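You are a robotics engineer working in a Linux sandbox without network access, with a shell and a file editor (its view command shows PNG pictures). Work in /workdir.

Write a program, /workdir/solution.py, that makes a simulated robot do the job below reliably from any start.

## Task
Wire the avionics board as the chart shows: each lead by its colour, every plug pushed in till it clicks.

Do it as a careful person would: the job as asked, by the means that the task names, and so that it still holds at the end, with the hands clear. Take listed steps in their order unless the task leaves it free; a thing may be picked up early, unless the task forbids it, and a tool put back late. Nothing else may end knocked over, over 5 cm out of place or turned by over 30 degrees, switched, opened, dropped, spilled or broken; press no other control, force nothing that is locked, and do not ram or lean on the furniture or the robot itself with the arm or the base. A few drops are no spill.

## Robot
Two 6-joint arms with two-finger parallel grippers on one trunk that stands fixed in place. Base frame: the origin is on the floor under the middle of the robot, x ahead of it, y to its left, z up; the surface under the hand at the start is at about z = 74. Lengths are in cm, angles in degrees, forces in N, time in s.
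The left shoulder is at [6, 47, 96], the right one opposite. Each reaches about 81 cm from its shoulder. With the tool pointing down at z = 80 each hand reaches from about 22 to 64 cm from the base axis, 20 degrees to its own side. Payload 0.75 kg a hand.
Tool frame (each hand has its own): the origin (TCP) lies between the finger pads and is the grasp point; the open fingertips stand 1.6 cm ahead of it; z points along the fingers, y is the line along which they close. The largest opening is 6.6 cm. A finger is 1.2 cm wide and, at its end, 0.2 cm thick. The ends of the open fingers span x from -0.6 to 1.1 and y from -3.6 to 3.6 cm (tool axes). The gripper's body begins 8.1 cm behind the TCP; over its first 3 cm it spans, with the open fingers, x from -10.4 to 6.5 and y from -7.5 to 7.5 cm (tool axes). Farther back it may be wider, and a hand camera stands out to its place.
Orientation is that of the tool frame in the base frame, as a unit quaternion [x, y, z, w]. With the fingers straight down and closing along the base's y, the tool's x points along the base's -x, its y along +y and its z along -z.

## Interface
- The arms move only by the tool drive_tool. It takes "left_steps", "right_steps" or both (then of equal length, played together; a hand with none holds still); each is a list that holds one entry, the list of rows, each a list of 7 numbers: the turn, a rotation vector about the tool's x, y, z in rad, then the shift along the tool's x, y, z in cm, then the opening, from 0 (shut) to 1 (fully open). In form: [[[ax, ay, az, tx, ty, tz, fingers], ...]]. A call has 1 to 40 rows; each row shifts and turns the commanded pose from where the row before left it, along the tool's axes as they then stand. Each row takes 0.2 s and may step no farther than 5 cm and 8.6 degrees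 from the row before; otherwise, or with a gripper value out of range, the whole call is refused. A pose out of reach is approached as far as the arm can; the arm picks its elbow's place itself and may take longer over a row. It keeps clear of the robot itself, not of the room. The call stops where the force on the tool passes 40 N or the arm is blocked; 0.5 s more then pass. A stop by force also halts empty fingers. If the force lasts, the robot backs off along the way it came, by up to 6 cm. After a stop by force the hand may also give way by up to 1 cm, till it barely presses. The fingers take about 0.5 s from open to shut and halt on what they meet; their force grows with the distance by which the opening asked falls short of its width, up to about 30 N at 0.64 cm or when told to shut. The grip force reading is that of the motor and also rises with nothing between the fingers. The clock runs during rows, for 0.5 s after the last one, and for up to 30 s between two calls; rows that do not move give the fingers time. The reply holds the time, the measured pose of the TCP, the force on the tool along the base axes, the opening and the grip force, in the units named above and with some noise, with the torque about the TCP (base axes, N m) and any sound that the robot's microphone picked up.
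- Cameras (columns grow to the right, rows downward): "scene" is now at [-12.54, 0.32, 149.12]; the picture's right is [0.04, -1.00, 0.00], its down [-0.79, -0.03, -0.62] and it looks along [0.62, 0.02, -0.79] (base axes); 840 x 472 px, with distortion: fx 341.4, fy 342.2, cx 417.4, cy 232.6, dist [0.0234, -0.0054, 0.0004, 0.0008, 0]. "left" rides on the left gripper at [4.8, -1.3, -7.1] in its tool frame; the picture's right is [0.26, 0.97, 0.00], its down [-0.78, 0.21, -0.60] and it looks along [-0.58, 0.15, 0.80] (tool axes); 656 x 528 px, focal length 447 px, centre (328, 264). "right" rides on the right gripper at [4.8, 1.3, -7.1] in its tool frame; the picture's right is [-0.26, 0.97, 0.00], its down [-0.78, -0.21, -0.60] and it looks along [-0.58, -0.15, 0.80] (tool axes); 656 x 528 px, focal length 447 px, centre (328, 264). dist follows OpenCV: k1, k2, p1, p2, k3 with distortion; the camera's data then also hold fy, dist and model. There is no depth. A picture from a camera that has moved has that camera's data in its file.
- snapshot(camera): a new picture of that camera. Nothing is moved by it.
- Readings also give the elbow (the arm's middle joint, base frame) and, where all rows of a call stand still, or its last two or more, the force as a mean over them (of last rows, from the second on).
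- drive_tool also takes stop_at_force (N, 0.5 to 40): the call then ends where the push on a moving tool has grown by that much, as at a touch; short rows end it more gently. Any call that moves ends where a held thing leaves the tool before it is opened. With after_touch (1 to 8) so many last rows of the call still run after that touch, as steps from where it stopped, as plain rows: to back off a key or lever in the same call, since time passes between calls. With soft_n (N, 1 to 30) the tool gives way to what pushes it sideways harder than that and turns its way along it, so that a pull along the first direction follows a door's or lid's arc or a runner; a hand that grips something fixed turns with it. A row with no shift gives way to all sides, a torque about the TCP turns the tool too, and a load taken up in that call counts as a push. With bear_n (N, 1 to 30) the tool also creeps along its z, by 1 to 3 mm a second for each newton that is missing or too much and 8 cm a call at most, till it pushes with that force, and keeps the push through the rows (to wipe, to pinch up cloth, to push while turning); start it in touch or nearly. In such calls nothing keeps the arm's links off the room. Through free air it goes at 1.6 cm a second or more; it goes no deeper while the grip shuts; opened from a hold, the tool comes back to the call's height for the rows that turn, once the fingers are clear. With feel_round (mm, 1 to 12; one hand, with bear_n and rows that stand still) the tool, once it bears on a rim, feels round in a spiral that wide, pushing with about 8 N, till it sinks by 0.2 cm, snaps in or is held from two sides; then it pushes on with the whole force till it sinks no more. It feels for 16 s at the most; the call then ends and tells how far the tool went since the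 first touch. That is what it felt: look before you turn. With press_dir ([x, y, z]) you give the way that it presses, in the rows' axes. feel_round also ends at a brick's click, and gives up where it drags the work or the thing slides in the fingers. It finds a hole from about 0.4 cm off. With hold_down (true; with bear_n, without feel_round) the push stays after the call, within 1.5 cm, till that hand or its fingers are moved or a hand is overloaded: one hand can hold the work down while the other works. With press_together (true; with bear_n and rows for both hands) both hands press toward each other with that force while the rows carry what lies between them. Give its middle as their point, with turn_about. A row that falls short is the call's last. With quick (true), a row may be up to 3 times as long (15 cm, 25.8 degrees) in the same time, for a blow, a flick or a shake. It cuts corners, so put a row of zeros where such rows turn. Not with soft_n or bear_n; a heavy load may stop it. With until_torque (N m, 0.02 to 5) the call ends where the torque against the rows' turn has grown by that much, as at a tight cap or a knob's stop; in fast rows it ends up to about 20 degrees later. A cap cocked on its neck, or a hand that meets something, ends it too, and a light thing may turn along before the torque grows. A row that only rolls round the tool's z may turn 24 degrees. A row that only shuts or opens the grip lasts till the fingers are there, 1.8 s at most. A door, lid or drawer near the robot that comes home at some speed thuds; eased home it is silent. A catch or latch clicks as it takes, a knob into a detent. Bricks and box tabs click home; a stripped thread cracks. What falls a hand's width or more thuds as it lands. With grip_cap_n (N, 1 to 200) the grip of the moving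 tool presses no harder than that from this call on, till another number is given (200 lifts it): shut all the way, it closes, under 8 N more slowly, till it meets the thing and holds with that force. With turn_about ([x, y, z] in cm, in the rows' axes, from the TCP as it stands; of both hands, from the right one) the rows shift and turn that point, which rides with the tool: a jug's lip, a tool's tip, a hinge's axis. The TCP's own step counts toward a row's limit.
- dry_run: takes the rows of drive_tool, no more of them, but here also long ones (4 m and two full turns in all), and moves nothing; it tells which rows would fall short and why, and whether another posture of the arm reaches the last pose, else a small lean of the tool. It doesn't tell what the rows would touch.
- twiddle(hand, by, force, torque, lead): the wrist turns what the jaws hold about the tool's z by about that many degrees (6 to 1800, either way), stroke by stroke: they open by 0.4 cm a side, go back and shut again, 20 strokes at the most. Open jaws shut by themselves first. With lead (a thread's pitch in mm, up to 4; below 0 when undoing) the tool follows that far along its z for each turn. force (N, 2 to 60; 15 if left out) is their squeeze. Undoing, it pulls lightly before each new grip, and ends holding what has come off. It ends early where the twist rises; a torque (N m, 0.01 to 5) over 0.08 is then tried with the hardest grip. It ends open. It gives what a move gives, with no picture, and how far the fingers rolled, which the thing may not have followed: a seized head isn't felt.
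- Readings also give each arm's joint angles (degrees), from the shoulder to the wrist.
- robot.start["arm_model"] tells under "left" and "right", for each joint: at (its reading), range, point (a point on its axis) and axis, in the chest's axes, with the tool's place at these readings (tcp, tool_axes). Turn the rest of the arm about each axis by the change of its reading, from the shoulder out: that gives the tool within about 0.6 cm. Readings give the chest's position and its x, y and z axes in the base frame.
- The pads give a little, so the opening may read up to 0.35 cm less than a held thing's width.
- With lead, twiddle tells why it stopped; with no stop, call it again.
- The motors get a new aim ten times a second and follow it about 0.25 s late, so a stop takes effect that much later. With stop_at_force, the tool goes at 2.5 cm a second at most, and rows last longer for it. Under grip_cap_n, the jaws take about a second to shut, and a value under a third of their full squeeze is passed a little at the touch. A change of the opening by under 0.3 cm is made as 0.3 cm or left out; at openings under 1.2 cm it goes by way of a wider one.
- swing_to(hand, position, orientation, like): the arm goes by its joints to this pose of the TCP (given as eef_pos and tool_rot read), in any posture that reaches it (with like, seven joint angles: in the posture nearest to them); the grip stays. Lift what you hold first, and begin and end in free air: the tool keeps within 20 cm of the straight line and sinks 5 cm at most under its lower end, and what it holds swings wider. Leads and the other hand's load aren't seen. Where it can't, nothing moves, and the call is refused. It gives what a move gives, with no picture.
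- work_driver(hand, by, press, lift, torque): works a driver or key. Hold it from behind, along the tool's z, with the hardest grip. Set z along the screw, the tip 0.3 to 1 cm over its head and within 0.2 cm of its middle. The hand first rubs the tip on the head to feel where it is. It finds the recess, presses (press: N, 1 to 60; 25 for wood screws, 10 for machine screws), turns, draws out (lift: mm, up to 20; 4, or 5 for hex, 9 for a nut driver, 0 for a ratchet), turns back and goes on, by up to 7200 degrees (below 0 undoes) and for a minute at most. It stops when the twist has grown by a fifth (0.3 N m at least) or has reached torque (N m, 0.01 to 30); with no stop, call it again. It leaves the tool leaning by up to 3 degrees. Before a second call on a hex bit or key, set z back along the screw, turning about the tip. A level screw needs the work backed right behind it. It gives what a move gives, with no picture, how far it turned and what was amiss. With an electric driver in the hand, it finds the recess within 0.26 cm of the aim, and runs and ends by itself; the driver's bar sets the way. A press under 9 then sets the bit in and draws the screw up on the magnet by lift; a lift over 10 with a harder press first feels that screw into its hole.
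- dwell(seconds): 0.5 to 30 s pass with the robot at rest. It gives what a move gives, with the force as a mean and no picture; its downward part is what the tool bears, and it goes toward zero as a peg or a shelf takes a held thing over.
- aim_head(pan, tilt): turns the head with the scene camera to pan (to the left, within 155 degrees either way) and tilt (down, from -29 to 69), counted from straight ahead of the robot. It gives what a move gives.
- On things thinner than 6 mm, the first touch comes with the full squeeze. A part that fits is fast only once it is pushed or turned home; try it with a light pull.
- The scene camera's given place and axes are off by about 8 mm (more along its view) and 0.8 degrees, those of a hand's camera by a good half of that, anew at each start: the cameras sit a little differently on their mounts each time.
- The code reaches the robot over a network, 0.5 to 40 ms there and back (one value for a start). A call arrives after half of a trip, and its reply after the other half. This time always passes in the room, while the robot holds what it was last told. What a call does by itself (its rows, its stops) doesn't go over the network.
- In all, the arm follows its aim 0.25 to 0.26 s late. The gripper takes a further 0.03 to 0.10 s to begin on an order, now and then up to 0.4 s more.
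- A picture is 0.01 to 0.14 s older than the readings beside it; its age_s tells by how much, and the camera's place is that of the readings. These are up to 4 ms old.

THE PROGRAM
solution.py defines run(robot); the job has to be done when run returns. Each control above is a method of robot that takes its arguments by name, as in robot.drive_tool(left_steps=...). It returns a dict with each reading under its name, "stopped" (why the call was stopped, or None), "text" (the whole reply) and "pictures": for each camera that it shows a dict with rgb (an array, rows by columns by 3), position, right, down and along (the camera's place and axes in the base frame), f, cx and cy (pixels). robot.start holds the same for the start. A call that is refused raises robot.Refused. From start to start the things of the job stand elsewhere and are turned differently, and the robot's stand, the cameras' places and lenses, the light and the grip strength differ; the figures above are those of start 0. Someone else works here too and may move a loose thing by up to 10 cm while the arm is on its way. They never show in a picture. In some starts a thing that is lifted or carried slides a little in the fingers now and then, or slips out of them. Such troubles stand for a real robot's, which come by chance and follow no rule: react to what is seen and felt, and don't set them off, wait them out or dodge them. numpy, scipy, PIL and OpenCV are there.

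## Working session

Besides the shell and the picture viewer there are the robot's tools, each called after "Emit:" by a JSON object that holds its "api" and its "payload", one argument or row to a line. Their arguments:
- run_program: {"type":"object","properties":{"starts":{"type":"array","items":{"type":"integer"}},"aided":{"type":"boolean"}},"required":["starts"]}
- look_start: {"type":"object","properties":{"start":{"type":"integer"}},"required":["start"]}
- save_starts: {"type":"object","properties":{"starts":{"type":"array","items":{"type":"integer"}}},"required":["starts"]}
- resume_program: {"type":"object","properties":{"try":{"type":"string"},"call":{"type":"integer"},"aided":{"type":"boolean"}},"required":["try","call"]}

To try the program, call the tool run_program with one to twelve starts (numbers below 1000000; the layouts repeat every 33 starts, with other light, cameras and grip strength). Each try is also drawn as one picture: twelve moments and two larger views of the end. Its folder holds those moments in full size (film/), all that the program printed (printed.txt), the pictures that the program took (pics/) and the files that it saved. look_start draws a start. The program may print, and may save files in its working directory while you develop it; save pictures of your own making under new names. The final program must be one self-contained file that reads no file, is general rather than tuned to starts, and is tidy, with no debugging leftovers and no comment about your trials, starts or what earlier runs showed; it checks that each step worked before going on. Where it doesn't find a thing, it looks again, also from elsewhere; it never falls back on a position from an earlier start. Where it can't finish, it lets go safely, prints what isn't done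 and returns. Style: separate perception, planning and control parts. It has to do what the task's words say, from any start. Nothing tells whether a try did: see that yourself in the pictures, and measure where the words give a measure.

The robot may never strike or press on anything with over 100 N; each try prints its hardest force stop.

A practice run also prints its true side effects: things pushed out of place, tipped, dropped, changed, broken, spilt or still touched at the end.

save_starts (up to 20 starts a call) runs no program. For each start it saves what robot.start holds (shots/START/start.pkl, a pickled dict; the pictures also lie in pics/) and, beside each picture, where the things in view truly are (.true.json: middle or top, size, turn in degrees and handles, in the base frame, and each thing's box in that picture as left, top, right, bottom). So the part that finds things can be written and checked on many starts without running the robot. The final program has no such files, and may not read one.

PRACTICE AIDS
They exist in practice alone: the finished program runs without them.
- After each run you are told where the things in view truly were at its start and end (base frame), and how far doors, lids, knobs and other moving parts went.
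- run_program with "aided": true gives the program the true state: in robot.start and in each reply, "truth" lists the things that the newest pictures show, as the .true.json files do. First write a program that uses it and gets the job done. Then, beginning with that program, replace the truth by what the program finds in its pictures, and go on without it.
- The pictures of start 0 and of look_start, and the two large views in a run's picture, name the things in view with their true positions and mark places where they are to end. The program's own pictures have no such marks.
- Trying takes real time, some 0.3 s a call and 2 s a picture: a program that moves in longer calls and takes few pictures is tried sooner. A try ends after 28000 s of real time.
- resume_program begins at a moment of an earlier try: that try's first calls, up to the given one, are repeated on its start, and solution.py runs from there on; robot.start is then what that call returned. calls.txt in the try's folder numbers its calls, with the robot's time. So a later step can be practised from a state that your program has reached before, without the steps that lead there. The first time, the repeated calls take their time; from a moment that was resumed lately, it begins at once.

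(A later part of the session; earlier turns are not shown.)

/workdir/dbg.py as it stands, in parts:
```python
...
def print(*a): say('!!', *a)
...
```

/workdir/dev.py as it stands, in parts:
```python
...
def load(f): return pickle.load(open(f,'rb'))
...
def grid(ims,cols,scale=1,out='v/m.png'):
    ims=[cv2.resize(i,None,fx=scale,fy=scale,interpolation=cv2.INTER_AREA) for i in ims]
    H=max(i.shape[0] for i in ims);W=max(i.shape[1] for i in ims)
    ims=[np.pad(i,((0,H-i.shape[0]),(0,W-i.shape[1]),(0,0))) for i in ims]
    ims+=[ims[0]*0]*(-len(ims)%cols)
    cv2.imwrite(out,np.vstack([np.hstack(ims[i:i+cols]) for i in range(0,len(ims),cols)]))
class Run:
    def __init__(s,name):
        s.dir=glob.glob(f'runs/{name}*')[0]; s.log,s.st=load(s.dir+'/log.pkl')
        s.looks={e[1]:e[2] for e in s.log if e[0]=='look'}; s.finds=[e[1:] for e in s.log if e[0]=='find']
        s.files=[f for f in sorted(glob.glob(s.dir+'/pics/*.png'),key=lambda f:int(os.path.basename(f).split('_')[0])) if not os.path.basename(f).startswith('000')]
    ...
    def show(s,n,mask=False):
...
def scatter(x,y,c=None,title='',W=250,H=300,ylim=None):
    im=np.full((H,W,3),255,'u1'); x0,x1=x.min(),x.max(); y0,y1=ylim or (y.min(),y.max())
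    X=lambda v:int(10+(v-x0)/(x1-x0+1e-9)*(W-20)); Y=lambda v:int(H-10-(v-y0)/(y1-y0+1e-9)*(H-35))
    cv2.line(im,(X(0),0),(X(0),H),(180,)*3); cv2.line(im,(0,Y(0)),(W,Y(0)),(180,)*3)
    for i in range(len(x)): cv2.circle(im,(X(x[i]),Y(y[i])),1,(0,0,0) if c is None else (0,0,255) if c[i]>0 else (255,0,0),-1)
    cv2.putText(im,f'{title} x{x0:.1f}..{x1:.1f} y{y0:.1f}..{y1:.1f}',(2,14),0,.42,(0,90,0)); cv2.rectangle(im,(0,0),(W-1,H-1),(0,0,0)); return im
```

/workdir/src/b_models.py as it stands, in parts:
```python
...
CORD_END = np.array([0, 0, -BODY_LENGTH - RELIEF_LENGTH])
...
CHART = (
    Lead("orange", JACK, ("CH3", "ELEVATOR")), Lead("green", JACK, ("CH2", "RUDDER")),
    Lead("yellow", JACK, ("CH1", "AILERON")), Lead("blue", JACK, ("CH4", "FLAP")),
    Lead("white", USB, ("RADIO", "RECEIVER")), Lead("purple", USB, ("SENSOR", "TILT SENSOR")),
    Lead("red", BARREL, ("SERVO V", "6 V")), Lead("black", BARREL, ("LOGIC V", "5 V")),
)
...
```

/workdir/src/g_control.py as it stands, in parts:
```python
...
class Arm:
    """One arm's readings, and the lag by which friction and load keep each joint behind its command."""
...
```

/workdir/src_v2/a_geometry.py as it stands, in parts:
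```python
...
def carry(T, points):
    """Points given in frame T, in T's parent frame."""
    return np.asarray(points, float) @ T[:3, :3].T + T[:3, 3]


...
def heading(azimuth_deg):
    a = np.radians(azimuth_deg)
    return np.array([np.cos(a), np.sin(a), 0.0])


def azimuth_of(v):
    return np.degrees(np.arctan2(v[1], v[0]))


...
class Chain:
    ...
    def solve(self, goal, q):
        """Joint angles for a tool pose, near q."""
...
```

```bash
cd /workdir; cat > sh.sh <<'E'
#!/bin/bash
# sh.sh RUN START t0 t1 : log lines between two sim times
awk -v a=$3 -v b=$4 '$1>=a&&$1<=b' runs/$1_start$2/dbg.txt | grep -v '>> stops so far' | sed 's/  */ /g; s/ | stops so far.*//; s/\[ /[/g; s/ \]/]/g' | cut -c1-${5:-150}
E
chmod +x sh.sh; ./sh.sh 015 0 255 287; echo; ./sh.sh 015 12 85 101; echo; ./sh.sh 015 16 555 574;  echo; ./sh.sh 015 7 390 404
```

```text
 255 c201 press 6 tip [0.21 0.1 -0.01] F [-5. 6. 12.] gap 1.05
 256 c202 press 6 tip [0.21 0.09 -0.01] F [3. 0. 10.] gap 1.05
 257 c203 press 6 tip [0.19 0.1 -0.01] F [4. -4. 8.] gap 1.05
 258 c204 press 6 tip [0.2 0.08 -0.01] F [-1. 3. 12.] gap 1.05
 260 c205 press 6 tip [0.16 0.11 -0.02] F [7. -5. 4.] gap 1.05
 261 c206 press 6 tip [0.07 0.18 -0.02] F [7. -6. 4.] gap 1.05
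 262 c207 press 6 tip [0.08 0.18 -0.02] F [-2. 3. 13.] gap 1.05
 263 c208 press 6 tip [0.14 -0.06 -0.07] F [-4. 6. 12.] gap 1.05
 264 c209 press 6 tip [0.14 -0.14 -0.09] F [-3. 4. 11.] gap 1.05
 266 c210 press 6 tip [0.12 -0.14 -0.09] F [-4. 2. 10.] gap 1.05
 267 c211 press 6 tip [-0.03 0.1 -0.13] F [7. -5. 3.] gap 1.05
 268 c212 press 6 tip [-0.07 0.13 -0.13] F [5. -6. 5.] gap 1.05
 269 c213 press 6 tip [-0.19 0.25 -0.12] F [6. -5. 4.] gap 1.05
 270 c214 press 6 tip [-0.18 0.22 -0.14] F [-2. 5. 12.] gap 1.05
 272 c215 press 6 tip [-0.12 -0.1 -0.25] F [-3. 4. 12.] gap 1.05
 273 c216 press 6 tip [-0.09 -0.25 -0.34] F [-3. 4. 12.] gap 1.05
 274 c217 press 6 tip [-0.06 -0.35 -0.4] F [-3. 2. 11.] gap 1.05
 275 c218 press 10 tip [-0.04 -0.46 -0.44] F [3. -3. 12.] gap 1.05
 276 c219 press 15 tip [-0.06 -0.51 -0.49] F [1. -4. 16.] gap 1.05
 277 c220 press 20 tip [-0.5 -0.41 -1.76] F [6. -5. 16.] gap 1.13
 279 c221 press 25 tip [-0.43 -0.42 -1.77] F [-9. 9. 30.] gap 1.04
 280 c222 press 25 tip [-0.42 -0.46 -1.79] F [-13. 14. 32.] gap 1.04
 281 c223 press 25 tip [-0.44 -0.46 -1.79] F [-2. 4. 31.] gap 1.04
 282 c224 press 25 tip [-0.45 -0.44 -1.78] F [-7. 4. 29.] gap 1.05
 283 c225 press 25 tip [-0.43 -0.47 -1.79] F [-3. 4. 33.] gap 1.04
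 285 c226 press 30 tip [-0.39 -0.47 -1.75] F [-0. 1. 1.] gap 1.05
 285 c226 !! green lead: a push was stopped: stopped in row 3 (left hand): the force on the tool passed its limit at 40 N (the readings are from after
 285 c226 RECOVER green
 285 c226 PLAN green
 285 c226 plan 0.9 left CH2 {'left': 'plug', 'right': 'plug'}
 285 c226 PLUG_IN green left CH2

 90 c61 pic 25 mark 0.89 at [51.04 -8.91 81.09] moved [-0.02 0. 0.01] tilt 1 err [0.84 0.2 0.04] 3
 90 c61 hold left True [0.18 -0.01 1.24] slant 49 gap 1.04
 90 c61 pic 25 left sockets 1 shift [0.11 0.1 0.05]
 91 c62 settled 1 [0.07 -0.03 0.09] az -30 q [56. 61. 50. -41. 32. 55.]
 92 c63 press 6 tip [0.19 -0.04 -0.28] F [1. 1. 8.] gap 1.04
 93 c64 press 6 tip [0.19 -0.06 -0.37] F [6. -7. 3.] gap 1.04
 94 c65 press 10 tip [0.22 -0.09 -0.89] F [-7. 8. 14.] gap 1.04
 96 c66 press 15 tip [0.25 -0.09 -1.01] F [-10. 13. 23.] gap 1.04
 97 c67 press 20 tip [0.29 -0.12 -1.03] F [-11. 13. 26.] gap 1.04
 98 c68 press 25 tip [0.31 -0.11 -1.03] F [-13. 16. 33.] gap 1.04
 99 c69 press 25 tip [0.26 -0.15 -1.07] F [-6. 6. 5.] gap 1.04
 99 c69 !! orange lead: a push was stopped: stopped in row 3 (left hand): the force on the tool passed its limit at 40 N (the readings are from after 
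 99 c69 RECOVER orange
 99 c69 PLAN orange
 99 c69 plan 1.2 left ELEVATOR {'left': 'plug', 'right': 'plug'}
 99 c69 PLUG_IN orange left ELEVATOR

 555 c409 press 6 tip [-0.05 -0.03 -0.37] F [4. -11. 2.] gap 0.88
 556 c410 press 10 tip [-0.02 -0.07 -0.46] F [-5. 10. 13.] gap 0.88
 557 c411 press 15 tip [-0.01 -0.07 -0.56] F [-3. 6. 17.] gap 0.88
 558 c412 press 20 tip [-0.02 -0.05 -0.75] F [5. -8. 19.] gap 0.88
 559 c413 >> left hand out of reach, approached as far as the arm can: row 1 (row 1: joint 2 at its end (1 is at the shoulder); short by 0.6 cm and 1.
 559 c413 press 25 tip [-0.02 -0.05 -0.76] F [5. -8. 18.] gap 0.88
 560 c414 press 25 tip [-0.04 -0.07 -0.75] F [11. -21. 7.] gap 0.88
 562 c415 press 25 tip [-0.04 -0.07 -0.76] F [4. -11. 13.] gap 0.88
 563 c416 press 25 tip [-0.04 -0.07 -0.77] F [4. -9. 14.] gap 0.88
 564 c417 press 25 tip [-0.06 -0.05 -0.75] F [14. -29. 4.] gap 0.88
 565 c418 press 30 tip [-0.04 -0.07 -0.76] F [4. -11. 17.] gap 0.88
 568 c420 press -5 tip [-0.05 -0.06 -0.74] F [16. -30. -6.] gap 0.88
 569 c421 press -10 tip [-0.05 -0.06 -0.73] F [14. -27. -14.] gap 0.88
 570 c422 press -15 tip [-0.05 -0.06 -0.72] F [14. -27. -15.] gap 0.88
 571 c423 press -20 tip [-0.06 -0.06 -0.71] F [15. -28. -19.] gap 0.88
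 572 c424 press -25 tip [-0.04 -0.06 -0.7] F [-1. -2. 0.] gap 0.88
 572 c424 !! purple lead: a push was stopped: stopped in row 3 (left hand): the arm was blocked; the commanded pose is now the measured one
 572 c424 RECOVER purple
 572 c424 PLAN purple
 572 c424 plan 8.2 left TILT SENSOR {'left': 'across', 'right': 'plug'}
 572 c424 PLUG_IN purple left TILT SENSOR

 391 c290 press 25 tip [0.01 0.11 -1.06] F [13. -20. 10.] gap 1.06
 392 c291 press 25 tip [0.03 0.09 -1.1] F [-3. 2. 23.] gap 1.06
 393 c292 press 25 tip [0.02 0.13 -1.14] F [12. -16. 17.] gap 1.06
 394 c293 press 30 tip [0.04 0.12 -1.15] F [3. -4. 24.] gap 1.06
 397 c295 press -5 tip [-0.03 0.04 -1.07] F [15. -19. -4.] gap 1.06
 398 c296 press -10 tip [-0.05 0.04 -1.05] F [18. -23. -10.] gap 1.06
 399 c297 press -15 tip [-0.03 0.03 -0.93] F [11. -10. -5.] gap 1.06
 400 c298 press -20 tip [-0.05 -0. -0.72] F [8. -7. -7.] gap 1.06
 402 c299 press -25 tip [-0.04 -0.04 -0.6] F [10. -10. -10.] gap 1.06
 403 c300 press -30 tip [0.03 -0.21 -0.31] F [0. 1. 0.] gap 1.06
 403 c300 !! blue lead: a push was stopped: stopped in row 3 (left hand): the arm was blocked; the commanded pose is now the measured one
 403 c300 RECOVER blue
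 403 c300 PLAN blue
 403 c300 plan 12.4 left CH4 {'left': 'plug', 'right': 'plug'}
 403 c300 PLUG_IN blue left CH4
```

```bash
cd /workdir; cat > t26.py <<'E'
from dev import *
def table(name,side,c0,c1):
    r=Run(name); print(name)
    for e in r.log:
        if e[0]=='arm' and e[2]==side and c0<=e[1]<=c1:
            d=e[3]; J=d['J'].copy(); J[:3]/=100; tau=-J.T@d['w']
            lag=np.degrees(d['cmd']-d['q']); K=1/np.degrees(Arm.GIVE)
            print(e[1],int(d['pressing']),'lag',lag[:5],'tau/K',(tau/K)[:5],'moved',np.degrees(d['q']-d['q0'])[:5],'F',d['w'][:3].round())
    print('down per cm',np.degrees(np.linalg.solve(d['J'],[0,0,-1,0,0,0])))
table('015_start12','left',59,69)
table('015_start7','left',280,293)
E
python t26.py; ./sh.sh 015 7 375 391
```

```text
015_start12
59 0 lag [-0.31 -0.35  1.62 -1.1  -1.39] tau/K [ 0.13  0.06 -0.18 -0.03 -0.38] moved [-11.31  35.95  -7.17 -19.7  -42.44] F [-4.  6.  2.]
60 0 lag [ 0.01  0.59  0.37 -0.78  0.16] tau/K [-0.09  0.26  0.18  0.02  0.13] moved [-0.32  3.33  2.75 -4.91 -5.62] F [ 1. -2.  1.]
62 0 lag [-0.07  0.49  0.35 -0.33 -0.08] tau/K [-0.01  0.25  0.16  0.09  0.09] moved [-0.21  0.3   1.28 -2.45 -1.93] F [ 1. -1.  1.]
63 1 lag [0.04 0.95 0.32 1.5  0.22] tau/K [0.17 1.22 0.61 0.51 0.17] moved [ 0.07  0.84 -0.23 -1.89 -0.36] F [1. 1. 8.]
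64 1 lag [ 0.37 -0.66  1.34  0.42  0.18] tau/K [0.01 0.76 0.63 0.45 0.54] moved [-0.1   0.1  -0.1   0.65 -0.16] F [ 6. -7.  3.]
65 1 lag [-0.02  1.26  0.83  1.    0.17] tau/K [-0.07  1.7   0.53  0.44 -0.09] moved [ 0.03  0.93 -1.02  0.4   0.39] F [-7.  8. 14.]
66 1 lag [-0.06  2.26  1.57  0.74 -0.35] tau/K [ 0.06  2.86  0.94  0.85 -0.16] moved [ 0.04  0.34 -0.49 -0.01  0.33] F [-10.  13.  23.]
67 1 lag [-0.16  2.98  2.15  1.54 -0.51] tau/K [-0.    3.41  1.19  0.95 -0.13] moved [ 0.1   0.19 -0.24 -0.65  0.22] F [-11.  13.  26.]
68 1 lag [-0.06  3.79  2.56  1.22 -0.27] tau/K [ 0.02  4.25  1.49  1.18 -0.09] moved [-0.1  -0.02 -0.03  0.57 -0.11] F [-13.  16.  33.]
down per cm [-0.    1.15 -0.3  -0.91 -0.62  1.07]
015_start7
280 0 lag [-0.1   0.58 -0.6   0.04  0.24] tau/K [ 0.02  0.14 -0.07  0.02 -0.2 ] moved [-0.02 -0.02 -0.2  -0.53  0.69] F [-3.  5.  2.]
281 0 lag [-0.07  0.52 -0.37  0.21  0.1 ] tau/K [-0.05  0.18 -0.06  0.04 -0.25] moved [-0.03  0.07 -0.23  0.3   0.16] F [-4.  5.  2.]
282 1 lag [ 0.04  1.    0.66 -0.06 -0.22] tau/K [-0.08  1.05  0.2  -0.23 -0.39] moved [ 0.09  0.84 -0.66  0.15 -0.29] F [-7. 10. 10.]
283 1 lag [-0.04 -0.54  1.47  0.05 -0.53] tau/K [ 0.14  0.73  0.5  -0.19  0.41] moved [-0.01  0.04  0.    0.07  0.16] F [ 5. -5.  3.]
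284 1 lag [-0.    1.04  1.2  -0.53 -0.35] tau/K [ 0.02  1.07  0.58 -0.35  0.27] moved [-0.09  0.02  0.29  0.66 -0.23] F [ 2. -2.  6.]
285 1 lag [ 0.04  1.53  0.79 -0.75 -0.02] tau/K [-0.08  1.52  0.75 -0.52  0.21] moved [ 0.07  0.39 -0.22 -0.05 -0.2 ] F [ 0. -1. 10.]
286 1 lag [ 0.03  2.28  1.49 -0.62 -0.11] tau/K [ 0.1   2.44  1.1  -0.74  0.24] moved [ 0.01  0.38 -0.42 -0.23  0.03] F [-1.  3. 17.]
287 1 lag [-0.    3.21  1.65 -0.87  0.42] tau/K [ 0.24  3.57  1.67 -1.09  0.52] moved [ 0.03  0.09  0.14  0.08 -0.52] F [ 1.  3. 24.]
288 1 lag [ 0.    4.11  1.88 -1.47  0.68] tau/K [ 0.08  3.67  1.68 -1.23  0.47] moved [-0.01  0.03  0.1   0.37 -0.2 ] F [-2.  4. 25.]
289 1 lag [ 0.31  4.82  0.47 -2.88  1.66] tau/K [ 0.19  3.92  2.02 -1.42  0.89] moved [-0.04  0.01  0.04  0.24  0.02] F [ 5. -4. 24.]
290 1 lag [-0.37  2.98  1.83 -1.14  1.15] tau/K [-0.06  2.41  1.75 -1.09  1.3 ] moved [ 0.14 -1.03  1.95  0.17 -0.98] F [ 13. -20.  10.]
291 1 lag [-0.38  5.08  0.08 -1.98  1.84] tau/K [-0.2   3.37  1.54 -1.23  0.34] moved [-0.06  0.44 -0.95 -0.57  0.73] F [-3.  2. 23.]
292 1 lag [ 0.22  4.17  0.52 -2.26  1.89] tau/K [ 0.11  3.15  1.97 -0.99  1.19] moved [ 0.09 -0.66  1.69  1.22 -1.4 ] F [ 12. -16.  17.]
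293 1 lag [-0.08  6.01  0.03 -2.46  1.98] tau/K [ 0.05  3.81  1.94 -1.1   0.78] moved [-0.04  0.24 -0.54 -0.32  0.42] F [ 3. -4. 24.]
down per cm [-0.    1.18 -0.4   0.82 -0.55 -0.99]
 378 c278 pic 64 mark 0.73 at [45.17 -14.24 81.07] moved [-0.01 0. 0.] tilt 0 err [-0.13 -0.14 0.02] 0
 378 c278 hold left True [0.16 -0.01 0.78] slant 49 gap 1.06
 378 c278 pic 64 left sockets 1 shift [-0.04 0. -0.03]
 380 c281 settled 3 [0.03 0.08 0.03] az -81 q [49. 66. 41. 43. 36. -56.]
 382 c282 press 6 tip [0.03 -0.06 -0.22] F [-7. 10. 10.] gap 1.06
 383 c283 press 6 tip [-0.01 -0.02 -0.29] F [5. -5. 3.] gap 1.06
 384 c284 press 6 tip [0.02 0.01 -0.41] F [2. -2. 6.] gap 1.06
 385 c285 press 10 tip [-0. -0.02 -0.72] F [0. -1. 10.] gap 1.06
 386 c286 press 15 tip [0.04 -0.04 -0.93] F [-1. 3. 17.] gap 1.06
 387 c287 press 20 tip [0.11 -0.06 -1.05] F [1. 3. 24.] gap 1.06
 388 c288 >> left hand out of reach, approached as far as the arm can: row 2 (row 2: joint 2 at its end (1 is at the shoulder); short by 0.5 cm and 1.
 388 c288 press 25 tip [0.11 -0.09 -1.08] F [-2. 4. 25.] gap 1.06
 389 c289 press 25 tip [0.11 -0.09 -1.09] F [5. -4. 24.] gap 1.06
 391 c290 press 25 tip [0.01 0.11 -1.06] F [13. -20. 10.] gap 1.06
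```

```bash
cd /workdir; cat > t27.py <<'E'
from dev import *
ims=[]
R=[]
for name in ('015_start12','015_start16','015_start19'):
    r=Run(name)
    for e in r.log:
        if e[0]=='arm' and not e[3]['pressing'] and abs(e[3]['driven']).sum()>0:
            d=e[3]; J=d['J'].copy(); J[:3]/=100
            R.append(np.r_[np.degrees(d['q']-d['q0']),-J.T@d['w'],d['driven'],np.degrees(d['q'])])
R=np.array(R); print(len(R))
for j in range(6):
    m=abs(R[:,j])<6
    ims.append(scatter(R[m,j],R[m,6+j],R[m,12+j],f'j{j}',W=330,ylim=[(-2,2),(-3,3),(-2,2),(-.6,.6),(-1.5,1.5),(-.3,.3)][j]))
grid(ims,3)
s=load('shots/0/start.pkl'); print(s['arm_model']['left']['range'],s['arm_model']['right']['range'])
E
python t27.py
```

```text
918
[[-175.0, 175.0], [-104.0, 70.0], [0.0, 0.0], [2.0, 178.0], [-175.0, 175.0], [-105.0, 126.0], [-175.0, 175.0]] [[-175.0, 175.0], [-104.0, 70.0], [0.0, 0.0], [2.0, 178.0], [-175.0, 175.0], [-105.0, 126.0], [-175.0, 175.0]]
```

View /workdir/v/m.png

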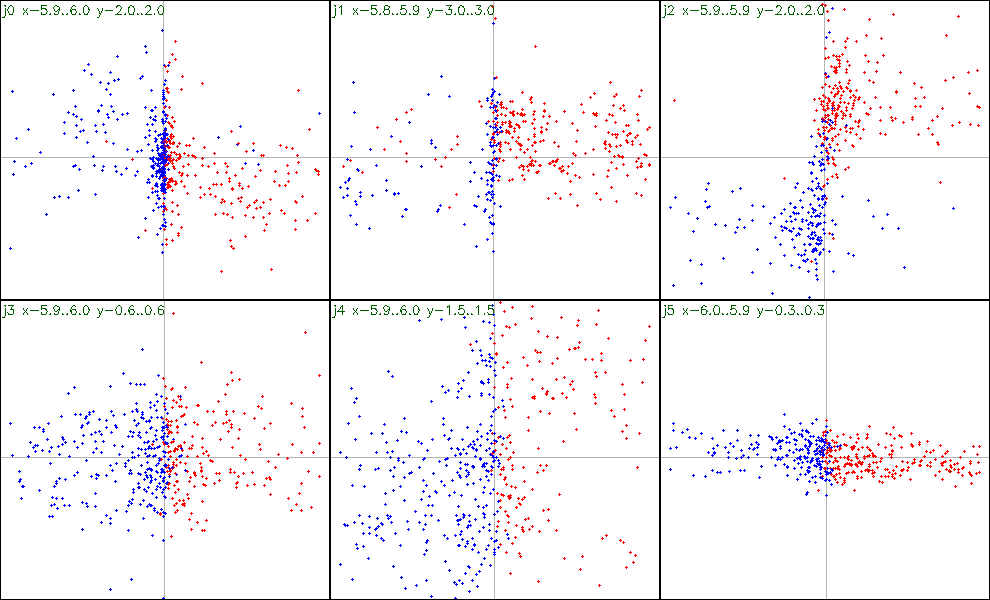

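```bash
cd /workdir; cat > t28.py <<'E'
from dev import *
for d in sorted(glob.glob('runs/015_*')):
    r=Run(d[5:]); out=[]; last=-9
    for n,col,e,res in r.finds:
        if abs(e[1][0,0]-4)<1e-6 and abs(e[1][2,2]-2.25)<1e-6:
            first=n-last>1; last=n
            if not first: continue
            lead=[l for l in CHART if l.colour==col][0]
            c=carry(e[0],(lead.plug.tip+CORD_END)/2)
            ts=[t for t in (r.looks[n]['truth'] or []) if t['name']==col+' plug' and abs(t['centre'][2]-c[2])<9]
            if ts:
                t=min(ts,key=lambda t:np.linalg.norm(t['centre']-c)); v=np.array(t['centre'])-c
                a=azimuth_of(e[0][:3,1])-90
                out.append('%s%d(%.1f %.1f %.1f t%d)%s'%(col[:2],n,v@heading(a),v@heading(a+90),v[2],t['tilt'],'' if res else '!'))
            else: out.append('%s%d(none)'%(col[:2],n))
    print(d[14:],' '.join(out))
E
python t28.py
```

```text
0 or20(-1.4 -0.2 -0.6 t3) gr32(-1.5 -1.0 -0.4 t5) gr46(0.4 -0.2 -1.7 t36)! gr56(0.3 0.7 -1.9 t34)! ye76(-1.9 0.8 -0.4 t5) bl87(-1.6 -0.9 -0.3 t4) wh98(-7.2 0.3 -7.8 t2)! wh108(-6.6 -2.2 -7.9 t4) wh117(-6.5 -0.1 -7.9 t4)! pu170(none) re189(none)
12 or20(-1.7 -0.6 -0.5 t2) gr36(-1.8 -0.5 -0.5 t3) ye47(-0.2 -2.4 -0.1 t3) bl60(-2.0 -0.4 -0.5 t4) wh74(-1.3 0.4 0.4 t5) wh79(-2.1 -0.5 0.0 t14) wh92(-2.9 0.5 0.1 t12) pu107(none) re121(none) bl132(none)
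16 or21(-1.1 0.3 -0.5 t2) gr32(-0.9 -1.0 -0.5 t3) ye43(-1.2 1.4 -0.4 t4) bl54(-0.9 -0.8 -0.5 t4) wh65(-4.1 -0.2 -0.3 t6) pu81(none) pu90(none) re110(none) bl121(none)
19 or20(-1.1 1.2 -0.3 t4) gr31(-3.7 0.7 -0.5 t7) gr42(-1.5 -0.7 -0.5 t3) gr48(-2.5 -0.3 -0.6 t5) gr54(-2.3 -0.4 -0.7 t4) gr67(-5.4 1.2 1.1 t10)! gr76(-3.1 3.2 1.0 t2) gr82(-2.3 -2.0 1.2 t32)! gr90(-2.4 -1.2 0.9 t31) gr98(-2.5 -1.9 0.8 t32) gr105(-2.1 -1.2 0.9 t30)! ye124(-1.1 1.1 -0.3 t4) bl135(-1.8 -1.1 -0.3 t5) wh146(-1.2 0.2 -0.3 t2) pu158(none) re175(-1.9 0.0 -0.3 t4) bl186(none)
5 or20(-1.4 1.0 -0.4 t4) gr31(-1.8 -1.3 -0.9 t5) gr47(-3.2 0.2 -0.0 t10) ye67(-1.4 -0.8 -0.5 t2) bl78(-2.1 -1.3 -0.5 t3) wh89(-1.7 -1.3 -0.3 t4) wh111(-0.5 1.4 -0.5 t2) pu162(none) re180(none) bl192(none)
7 or20(-1.0 1.7 -0.5 t4) gr31(-0.5 -0.7 -0.7 t4) ye48(-1.5 0.3 -0.6 t4) bl59(-1.1 -0.8 -0.7 t3) wh75(-1.9 -0.6 -0.5 t4) wh89(-1.4 2.0 -0.7 t4)! pu148(none) re159(none) bl170(none)
```

```bash
cd /workdir; cat > t29.py <<'E'
from dev import *
ims=[]
for a in sys.argv[3:]:
    st,ns=a.split(':'); r=Run('%s_start%s'%(sys.argv[1],st)+'/'*0) if 0 else None
    r=Run.__new__(Run); Run.__init__(r,'%s_start%s'%(sys.argv[1],st))
    for n in ns.split(','):
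        im=r.show(int(n)); cv2.putText(im,'s'+st,(90,25),0,.9,(0,0,255),2); ims.append(im)
cols=int(sys.argv[2]); grid(ims,cols,min(1,1500/cols/656))
E
sed -i "s|s.dir=glob.glob(f'runs/{name}\*')\[0\]|s.dir='runs/'+name|" dev.py; python t29.py 015 4 12:74,79,92 16:65 5:89,111 7:75,89 19:146,147,148,150
```

```text
(no output)
```

View /workdir/v/m.png

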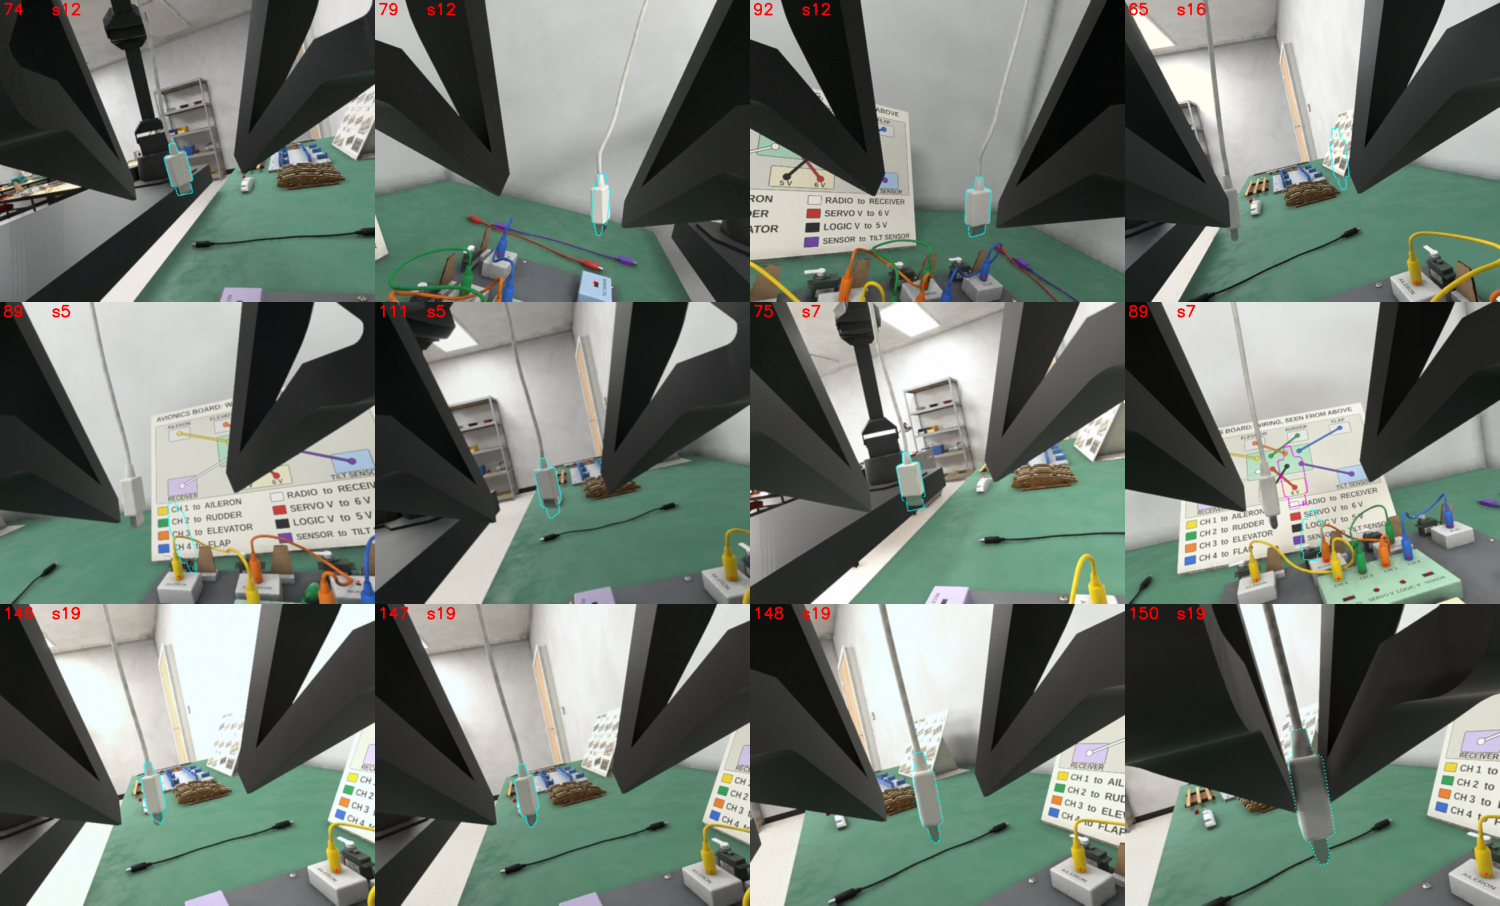

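```bash
cd /workdir; ./sh.sh 015 19 150 440 140 | grep -v -E "press|settled|sockets|PLAN" | head -120
```

```text
 152 c108 pic 36 mark 0.94 at [43.14 -11. 91.78] moved [1.07 0.5 0.02] tilt 3 err [0.23 -0.31 -0.17] 4
 156 c110 pic 37 mark 0.94 at [43.25 -10.88 91.81] moved [0.11 0.12 0.03] tilt 3 err [0.25 -0.3 -0.24] 4
 157 c112 pic 38 mark 0.83 at [43.31 -10.76 91.93] moved [0.06 0.12 0.12] tilt 3 err [0.31 -0.18 -0.12] 4
 159 c114 pic 39 NO green expected [43.31 -10.76 91.93]
 159 c114 pic 39 NO green expected [43.31 -10.76 91.93]
 160 c116 pic 40 NO green expected [43.31 -10.76 91.93]
 160 c116 pic 40 NO green expected [43.31 -10.76 91.93]
 162 c118 pic 41 NO green expected [43.31 -10.76 91.93]
 162 c118 pic 41 NO green expected [43.31 -10.76 91.93]
 162 c118 !! green lead: the hanging plug is not to be seen at rest
 162 c118 RECOVER green
 168 c121 plan 2.4 left CH2 {'left': 'plug', 'right': 'plug'}
 168 c121 PASS_FREE_END green right plug
 175 c124 pic 42 mark 0.95 at [39.62 -10.88 91.7] moved [0.08 -1.93 -0.7] tilt 3 err [0.23 -0.28 -0.15] 3
 177 c126 pic 43 mark 0.96 at [39.59 -10.95 91.67] moved [-0.03 -0.08 -0.03] tilt 3 err [0.2 -0.36 -0.18] 3
 178 c128 pic 44 mark 0.80 at [39.68 -10.74 91.7] moved [0.09 0.22 0.03] tilt 4 err [0.29 -0.15 -0.15] 3
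 180 c130 pic 45 NO green expected [39.68 -10.74 91.7]
 180 c130 pic 45 NO green expected [39.68 -10.74 91.7]
 181 c132 pic 46 NO green expected [39.68 -10.74 91.7]
 181 c132 pic 46 NO green expected [39.68 -10.74 91.7]
 184 c134 pic 47 NO green expected [39.68 -10.74 91.7]
 184 c134 pic 47 NO green expected [39.68 -10.74 91.7]
 184 c134 !! green lead: the hanging plug is not to be seen at rest
 184 c134 RECOVER green
 190 c137 plan 3.3 left CH2 {'left': 'plug', 'right': 'plug'}
 190 c137 PASS_FREE_END green right plug
 196 c140 pic 48 mark 0.86 at [40.1 -4.65 90.75] moved [0.44 -2.53 -0.88] tilt 2 err [0.59 -0.06 -0.3] 5
 197 c142 pic 49 mark 0.94 at [40.15 -4.24 90.81] moved [0.05 0.41 0.06] tilt 3 err [0.65 -0.06 -0.23] 4
 199 c144 pic 50 mark 0.86 at [39.97 -4.18 90.9] moved [-0.18 0.07 0.08] tilt 4 err [0.48 0.01 -0.15] 4
 200 c146 pic 51 NO green expected [39.97 -4.18 90.9]
 200 c146 pic 51 NO green expected [39.97 -4.18 90.9]
 201 c148 pic 52 NO green expected [39.97 -4.18 90.9]
 201 c148 pic 52 NO green expected [39.97 -4.18 90.9]
 204 c150 pic 53 NO green expected [39.97 -4.18 90.9]
 204 c150 pic 53 NO green expected [39.97 -4.18 90.9]
 204 c150 !! green lead: the hanging plug is not to be seen at rest
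 204 c150 RECOVER green
 209 c153 plan 2.9 left CH2 {'left': 'plug', 'right': 'plug'}
 209 c153 PASS_FREE_END green right plug
 215 c156 pic 54 mark 0.92 at [40. 2.65 91.47] moved [0.23 -2.48 -0.77] tilt 2 err [0.21 -0.15 -0.08] 4
 217 c158 pic 55 mark 0.90 at [39.96 2.62 91.41] moved [-0.04 -0.04 -0.06] tilt 2 err [0.16 -0.38 -0.14] 4
 218 c160 pic 56 mark 0.75 at [40.02 2.72 91.45] moved [0.06 0.1 0.05] tilt 2 err [0.23 -0.28 -0.1] 4
 220 c162 pic 57 NO green expected [40.02 2.72 91.45]
 220 c162 pic 57 NO green expected [40.02 2.72 91.45]
 221 c164 pic 58 NO green expected [40.02 2.72 91.45]
 221 c164 pic 58 NO green expected [40.02 2.72 91.45]
 223 c166 pic 59 NO green expected [40.02 2.72 91.45]
 223 c166 pic 59 NO green expected [40.02 2.72 91.45]
 223 c166 !! green lead: the hanging plug is not to be seen at rest
 223 c166 RECOVER green
 229 c169 plan 3.3 left CH2 {'left': 'plug', 'right': 'plug'}
 229 c169 LAY_DOWN green
 248 c179 pic 62 lying ([47.2, -26.2], -161, 0.96, 0.4)
 250 c181 TAKE_FROM_TABLE green right
 254 c183 pic 64 mark 0.92 at [47.16 -26.18 74.72] moved [-0.01 0.01 0.17] tilt 89 err [0.23 0.04 0.02] 85
 256 c185 pic 65 mark 0.91 at [47.11 -26.2 74.79] moved [-0.05 -0.02 0.07] tilt 88 err [0.18 0.02 0.09] 85
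 259 c189 closed right 1.05 grip [-0.03 -0. 1.28] slant 90 az 147 
 260 c191 pic 66 mark 0.88 at [46.86 -26.07 80.59] moved [0.06 0.02 0.12] tilt 90 err [0.22 0.05 -0.11] 91
 260 c191 hold right True [-0.1 -0. 1.17] slant 89 gap 1.05
 260 c191 plan 25.8 left CH2 {'left': 'plug', 'right': 'plug'}
 260 c191 PASS_FREE_END green right plug
 271 c195 pic 67 NO green expected [44.33 -8.98 92.51]
 271 c195 pic 67 NO green expected [44.33 -8.98 92.51]
 273 c197 pic 68 NO green expected [44.33 -8.98 92.51]
 273 c197 pic 68 NO green expected [44.33 -8.98 92.51]
 276 c199 pic 69 NO green expected [44.33 -8.98 92.51]
 276 c199 pic 69 NO green expected [44.33 -8.98 92.51]
 276 c199 !! green lead: the hanging plug is not to be seen at rest
 276 c199 RECOVER green
 282 c202 plan 28.7 left CH2 {'left': 'plug', 'right': 'plug'}
 282 c202 PASS_FREE_END green right plug
 287 c205 pic 70 mark 0.90 at [36.08 -2.13 92.7] moved [-3.61 -0.27 0.79] tilt 4 err [0.49 -0.05 -0.25] 5
 289 c207 pic 71 mark 0.89 at [35.96 -1.91 92.71] moved [-0.13 0.22 0.01] tilt 4 err [0.46 0.07 -0.24] 4
 290 c209 pic 72 mark 0.84 at [35.88 -1.88 92.78] moved [-0.08 0.04 0.07] tilt 4 err [0.38 0. -0.17] 4
 291 c211 pic 73 NO green expected [35.88 -1.88 92.78]
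 291 c211 pic 73 NO green expected [35.88 -1.88 92.78]
 293 c213 pic 74 NO green expected [35.88 -1.88 92.78]
 293 c213 pic 74 NO green expected [35.88 -1.88 92.78]
 295 c215 pic 75 NO green expected [35.88 -1.88 92.78]
 295 c215 pic 75 NO green expected [35.88 -1.88 92.78]
 295 c215 !! green lead: the hanging plug is not to be seen at rest
 295 c215 RECOVER green
 300 c218 plan 30.0 left CH2 {'left': 'plug', 'right': 'plug'}
 300 c218 PASS_FREE_END green right plug
 306 c221 pic 76 mark 0.89 at [40.74 -10.2 93.23] moved [-4.13 -1.31 0.87] tilt 1 err [0.24 -0.21 -0.12] 2
 307 c223 pic 77 mark 0.92 at [40.74 -10.04 93.2] moved [0. 0.16 -0.03] tilt 1 err [0.25 -0.05 -0.15] 2
 309 c225 pic 78 mark 0.82 at [40.82 -10.09 93.21] moved [0.08 -0.05 0.01] tilt 2 err [0.32 -0.1 -0.14] 2
 310 c227 pic 79 NO green expected [40.82 -10.09 93.21]
 310 c227 pic 79 NO green expected [40.82 -10.09 93.21]
 312 c229 pic 80 mark 0.41 at [40.79 -10. 93.26] moved [-0.03 0.1 0.05] tilt 2 err [0.3 -0. -0.09] 2
 314 c232 closed left 1.05 grip [0.11 0. 0.88] slant 50 az -79 
 314 c233 pic 81 mark 0.44 at [40.84 -9.93 93.24] moved [0. 0.02 -0.02] tilt 3 err [0.25 0.06 -0.11] 3
 314 c233 hold left True [0.13 0.01 0.87] slant 50 gap 1.05
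 314 c233 plan 26.5 left CH2 {'left': 'plug', 'right': 'plug'}
 314 c233 RELEASE_END green right
 322 c237 plan 1.6 right RUDDER {'right': 'plug', 'left': 'plug'}
 322 c237 PASS_FREE_END green left plug
 324 c239 pic 82 NO green expected [44.22 4.85 91.28]
 324 c239 pic 82 mark 0.63 at [41.01 6.85 91.87] moved [-3.22 2. 0.59] tilt 17 err [-0.27 2.03 -0.57] 32
 326 c241 pic 83 mark 0.61 at [41.16 5.41 91.74] moved [0.15 -1.45 -0.13] tilt 22 err [-0.13 0.58 -0.69] 32
 329 c243 pic 84 mark 0.75 at [41.09 6.41 91.96] moved [-0.07 1.01 0.22] tilt 22 err [-0.2 1.59 -0.47] 32
 330 c245 pic 85 mark 0.79 at [41.08 6.38 91.94] moved [-0.01 -0.03 -0.02] tilt 23 err [-0.22 1.55 -0.49] 32
 332 c247 pic 86 mark 0.46 at [41.18 6.51 91.7] moved [0.11 0.13 -0.24] tilt 24 err [-0.11 1.68 -0.73] 32
 333 c249 pic 87 NO green expected [41.18 6.51 91.7]
 333 c249 pic 87 NO green expected [41.18 6.51 91.7]
 335 c251 pic 88 NO green expected [41.18 6.51 91.7]
 335 c251 pic 88 NO green expected [41.18 6.51 91.7]
 337 c253 pic 89 NO green expected [41.18 6.51 91.7]
 337 c253 pic 89 NO green expected [41.18 6.51 91.7]
 337 c253 !! green lead: the hanging plug is not to be seen at rest
 337 c253 RECOVER green
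 343 c256 plan 3.0 right RUDDER {'right': 'plug', 'left': 'plug'}
 343 c256 PASS_FREE_END green left plug
 350 c259 pic 90 mark 0.66 at [38.02 0.86 93.15] moved [-1.5 2.47 0.6] tilt 1 err [0.11 0.36 -0.3] 31
 352 c261 pic 91 mark 0.63 at [37.79 1.79 93.32] moved [-0.23 0.93 0.17] tilt 1 err [-0.11 1.3 -0.13] 31
 354 c263 pic 92 mark 0.61 at [37.93 1.02 93.11] moved [0.14 -0.78 -0.21] tilt 1 err [0.03 0.52 -0.34] 31
 356 c265 pic 93 mark 0.73 at [37.74 1.99 93.16] moved [-0.19 0.97 0.06] tilt 1 err [-0.16 1.49 -0.29] 31
 359 c267 pic 94 mark 0.69 at [37.74 2.05 93.16] moved [0. 0.06 -0.] tilt 1 err [-0.16 1.56 -0.29] 31
 361 c269 pic 95 NO green expected [37.74 2.05 93.16]
 361 c269 pic 95 NO green expected [37.74 2.05 93.16]
```

```bash
cd /workdir; ./sh.sh 015 19 385 450 140 | grep -v -E "press|settled|sockets|PLAN|NO green" | head -30; echo; ./sh.sh 015 0 585 720 140 | grep -v -E "press|settled|sockets|PLAN" | head -50
```

```text
 387 c291 !! green lead: the hanging plug is not to be seen at rest
 387 c291 RECOVER green
 393 c294 plan 7.6 right RUDDER {'right': 'plug', 'left': 'plug'}
 393 c294 PASS_FREE_END green left plug
 399 c297 pic 105 mark 0.69 at [37.14 -0.64 93.09] moved [-2.41 1.5 0.65] tilt 21 err [-0.05 1.05 -0.25] 30
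 401 c299 pic 106 mark 0.73 at [37.02 -0.73 93.12] moved [-0.12 -0.09 0.03] tilt 21 err [-0.07 0.97 -0.21] 30
 403 c301 pic 107 mark 0.52 at [37.08 -0.81 93.12] moved [0.06 -0.08 0.01] tilt 21 err [-0.01 0.89 -0.21] 30
 408 c307 !! green lead: the hanging plug is not to be seen at rest
 408 c307 RECOVER green
 413 c310 plan 6.4 right RUDDER {'right': 'plug', 'left': 'plug'}
 413 c310 LAY_DOWN green
 428 c316 pic 111 lying ([30.0, 23.8], -57, 0.96, 0.0) ([32.0, 9.9], 18, 0.86, 0.0)
 431 c317 >> heard: thud, thud
 438 c322 TAKE_FROM_TABLE green left
 444 c324 !! green lead: the plug isn't where it was
 444 c324 RECOVER green

 588 c430 pic 95 mark 0.69 at [40.88 24.68 74.31] moved [0.42 0.32 -0.18] tilt 90 roll -1 err [-0.12 0.18 -0.19] 90
 590 c432 pic 96 mark 0.67 at [40.92 24.63 74.27] moved [0.04 -0.05 -0.04] tilt 91 roll 1 err [-0.08 0.13 -0.23] 90
 594 c437 closed left 1.6 grip [-0.29 0.01 1.21] slant 50 az 8 
 596 c439 pic 97 mark 0.65 at [41.02 25.1 80.47] moved [0. 0.01 0.01] tilt 92 roll -0 err [-0.08 0.2 -0.33] 90
 596 c439 hold left True [-0.29 -0.01 1.21] slant 51 gap 1.6
 596 c439 plan 0.3 right RECEIVER {'right': 'across', 'left': 'plug'}
 596 c439 PASS_FREE_END white left across
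 613 c443 pic 98 NO white expected [39.64 4.89 92.15]
 613 c443 pic 98 mark 0.47 at [41.42 6.22 97.35] moved [1.78 1.33 5.2] tilt 5 roll 9 err [9.02 1.02 12.95] 2
 616 c445 pic 99 mark 0.48 at [41.63 7.37 95.17] moved [0.21 1.15 -2.18] tilt 5 roll -1 err [9.23 2.27 10.77] 2
 619 c447 pic 100 mark 0.44 at [41.71 8.47 93.65] moved [0.08 1.1 -1.52] tilt 1 roll -1 err [9.31 3.37 9.25] 2
 621 c449 pic 101 mark 0.57 at [41.85 8.51 97.03] moved [0.14 0.05 3.38] tilt 5 roll 0 err [9.45 3.41 12.63] 2
 625 c451 pic 102 mark 0.52 at [41.83 8.02 97.33] moved [-0.03 -0.5 0.3] tilt 6 roll 4 err [9.43 2.92 12.93] 2
 627 c453 pic 103 NO white expected [41.83 8.02 97.33]
 627 c453 pic 103 mark 0.47 at [40.14 8.81 101.06] moved [-1.69 0.79 3.73] tilt 5 roll -17 err [6.44 4.01 -10.74] 161
 629 c455 pic 104 mark 0.57 at [39.42 8.91 100.8] moved [-0.72 0.11 -0.26] tilt 5 roll -3 err [5.72 4.11 -11.] 161
 632 c457 pic 105 mark 0.50 at [39.96 8.76 100.71] moved [0.54 -0.15 -0.09] tilt 5 roll 10 err [6.26 3.96 -11.09] 161
 633 c459 pic 106 NO white expected [39.96 8.76 100.71]
 633 c459 pic 106 mark 0.42 at [39.62 9.1 100.07] moved [-0.34 0.33 -0.64] tilt 4 roll 15 err [5.92 4.3 -11.73] 161
 635 c461 pic 107 mark 0.42 at [39.62 9.16 100.11] moved [0. 0.07 0.04] tilt 5 roll 0 err [5.92 4.36 -11.69] 161
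 637 c462 >> heard: thud, thud
 640 c465 closed right 3.0 grip [0.17 -0.01 0.84] slant 50 az 74 across
 640 c465 !! white lead: the right fingers closed to 0.00 cm
 640 c465 RECOVER white
 644 c467 plan 2.5 right RADIO {'right': 'across', 'left': 'plug'}
 644 c467 PASS_FREE_END white left across
 652 c470 pic 108 mark 0.52 at [38.26 -1.96 89.27] moved [-1.27 -0.24 -2.98] tilt 4 roll -5 err [0.26 -7.06 4.97] 4
 654 c472 pic 109 NO white expected [38.26 -1.96 89.27]
 654 c472 pic 109 mark 0.47 at [37.76 1.45 85.61] moved [-0.5 3.41 -3.66] tilt 4 roll -3 err [-0.24 -3.65 1.31] 4
 658 c474 pic 110 mark 0.51 at [38.22 1.52 85.44] moved [0.46 0.08 -0.17] tilt 4 roll -1 err [0.12 -3.58 1.24] 3
 660 c476 pic 111 mark 0.44 at [37.97 1.05 86.02] moved [-0.25 -0.48 0.58] tilt 4 roll -8 err [-0.13 -4.05 1.82] 3
 661 c478 pic 112 NO white expected [37.97 1.05 86.02]
 661 c478 pic 112 NO white expected [37.97 1.05 86.02]
 664 c480 pic 113 mark 0.42 at [37.74 1.11 86.17] moved [-0.23 0.07 0.15] tilt 6 roll 2 err [-0.46 -3.99 1.97] 3
 665 c482 pic 114 NO white expected [37.74 1.11 86.17]
 665 c482 pic 114 NO white expected [37.74 1.11 86.17]
 667 c484 pic 115 NO white expected [37.74 1.11 86.17]
 667 c484 pic 115 NO white expected [37.74 1.11 86.17]
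 670 c486 pic 116 NO white expected [37.74 1.11 86.17]
 670 c486 pic 116 NO white expected [37.74 1.11 86.17]
 670 c486 !! white lead: the hanging plug is not to be seen at rest
 670 c486 RECOVER white
 675 c489 plan 5.8 right RECEIVER {'right': 'across', 'left': 'plug'}
 675 c489 PASS_FREE_END white left across
 680 c492 pic 117 NO white expected [39.46 5.15 92.49]
 680 c492 pic 117 NO white expected [39.46 5.15 92.49]
 683 c494 pic 118 NO white expected [39.46 5.15 92.49]
 683 c494 pic 118 NO white expected [39.46 5.15 92.49]
 687 c496 pic 119 NO white expected [39.46 5.15 92.49]
 687 c496 pic 119 NO white expected [39.46 5.15 92.49]
```

```bash
cd /workdir; python t29.py 015 4 0:95,97,98,104,107,108 19:110,111,112,113,114 0:94; python - <<'E'
from dev import *
r=Run('015_start0')
for n in (93,94,95,97,98,101,104,107,108,117):
    if n in r.looks: print(n,[(t['name'][:3],t['centre']) for t in r.looks[n]['truth'] if t['name'] in('white plug','black plug')], r.looks[n]['tool'][:3,3])
r=Run('015_start19')
for n in range(107,118):
    if n in r.looks: print(n,r.looks[n]['call'],[(t['name'][:3],t['centre']) for t in r.looks[n]['truth'] if t['name'] in('green plug',)], r.looks[n]['tool'][:3,3])
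E
```

```text
93 [('whi', [41.0, 24.5, 74.5]), ('whi', [68.2, 24.1, 74.5])] [ 54.73 -18.01  82.02]
95 [('whi', [41.0, 24.5, 74.5]), ('whi', [68.2, 24.1, 74.5])] [39.13 25.16 81.08]
97 [('whi', [41.1, 24.9, 80.8]), ('whi', [67.2, 24.0, 74.5])] [40.26 24.97 81.57]
98 [('whi', [33.7, 4.9, 111.8]), ('whi', [32.4, 5.2, 84.4])] [39.09 -5.66 94.25]
101 [('whi', [33.7, 4.9, 111.8]), ('whi', [32.4, 5.1, 84.4])] [39.26 -5.52 94.29]
104 [('whi', [33.7, 4.8, 111.8]), ('whi', [32.4, 5.1, 84.4])] [40.66  3.1  99.29]
107 [('whi', [33.7, 4.8, 111.8]), ('whi', [32.4, 5.0, 84.4])] [ 40.03   8.16 101.55]
108 [('whi', [38.6, 4.0, 111.7]), ('whi', [38.0, 5.1, 84.3])] [28.69 -1.33 94.74]
117 [('whi', [36.6, 10.3, 112.0]), ('whi', [36.2, 10.8, 84.6])] [30.24 -0.53 94.78]
107 301 [('gre', [37.0, -1.7, 93.1]), ('gre', [34.9, 1.7, 111.7])] [39.62 -5.23 95.06]
108 303 [('gre', [36.9, -1.7, 93.1]), ('gre', [34.9, 1.7, 111.7])] [37.42 -1.15 94.21]
109 305 [('gre', [36.9, -1.7, 93.1]), ('gre', [34.9, 1.7, 111.7])] [37.48 -1.12 94.2 ]
110 307 [('gre', [36.8, -1.7, 93.1]), ('gre', [34.9, 1.7, 111.7])] [37.49 -1.11 94.21]
111 316 [('gre', [31.9, 10.0, 74.9]), ('gre', [30.1, 23.8, 74.6])] [ 32.38  17.2  101.16]
112 318 [('gre', [20.2, 15.5, 0.6]), ('gre', [40.7, 17.1, 0.6])] [ 32.49  30.17 101.02]
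113 320 [('gre', [23.6, 7.2, 0.7]), ('gre', [45.6, 13.4, 0.6])] [ 37.18 -26.14 101.4 ]
114 322 [('gre', [29.4, 2.6, 0.6]), ('gre', [49.4, 12.3, 0.6])] [ 32.52 -38.29 101.2 ]
115 324 [('gre', [42.3, -8.1, 0.6]), ('gre', [60.8, 5.7, 0.6])] [31.77  9.92 81.12]
117 331 [] [ 31.82  17.57 100.18]
```

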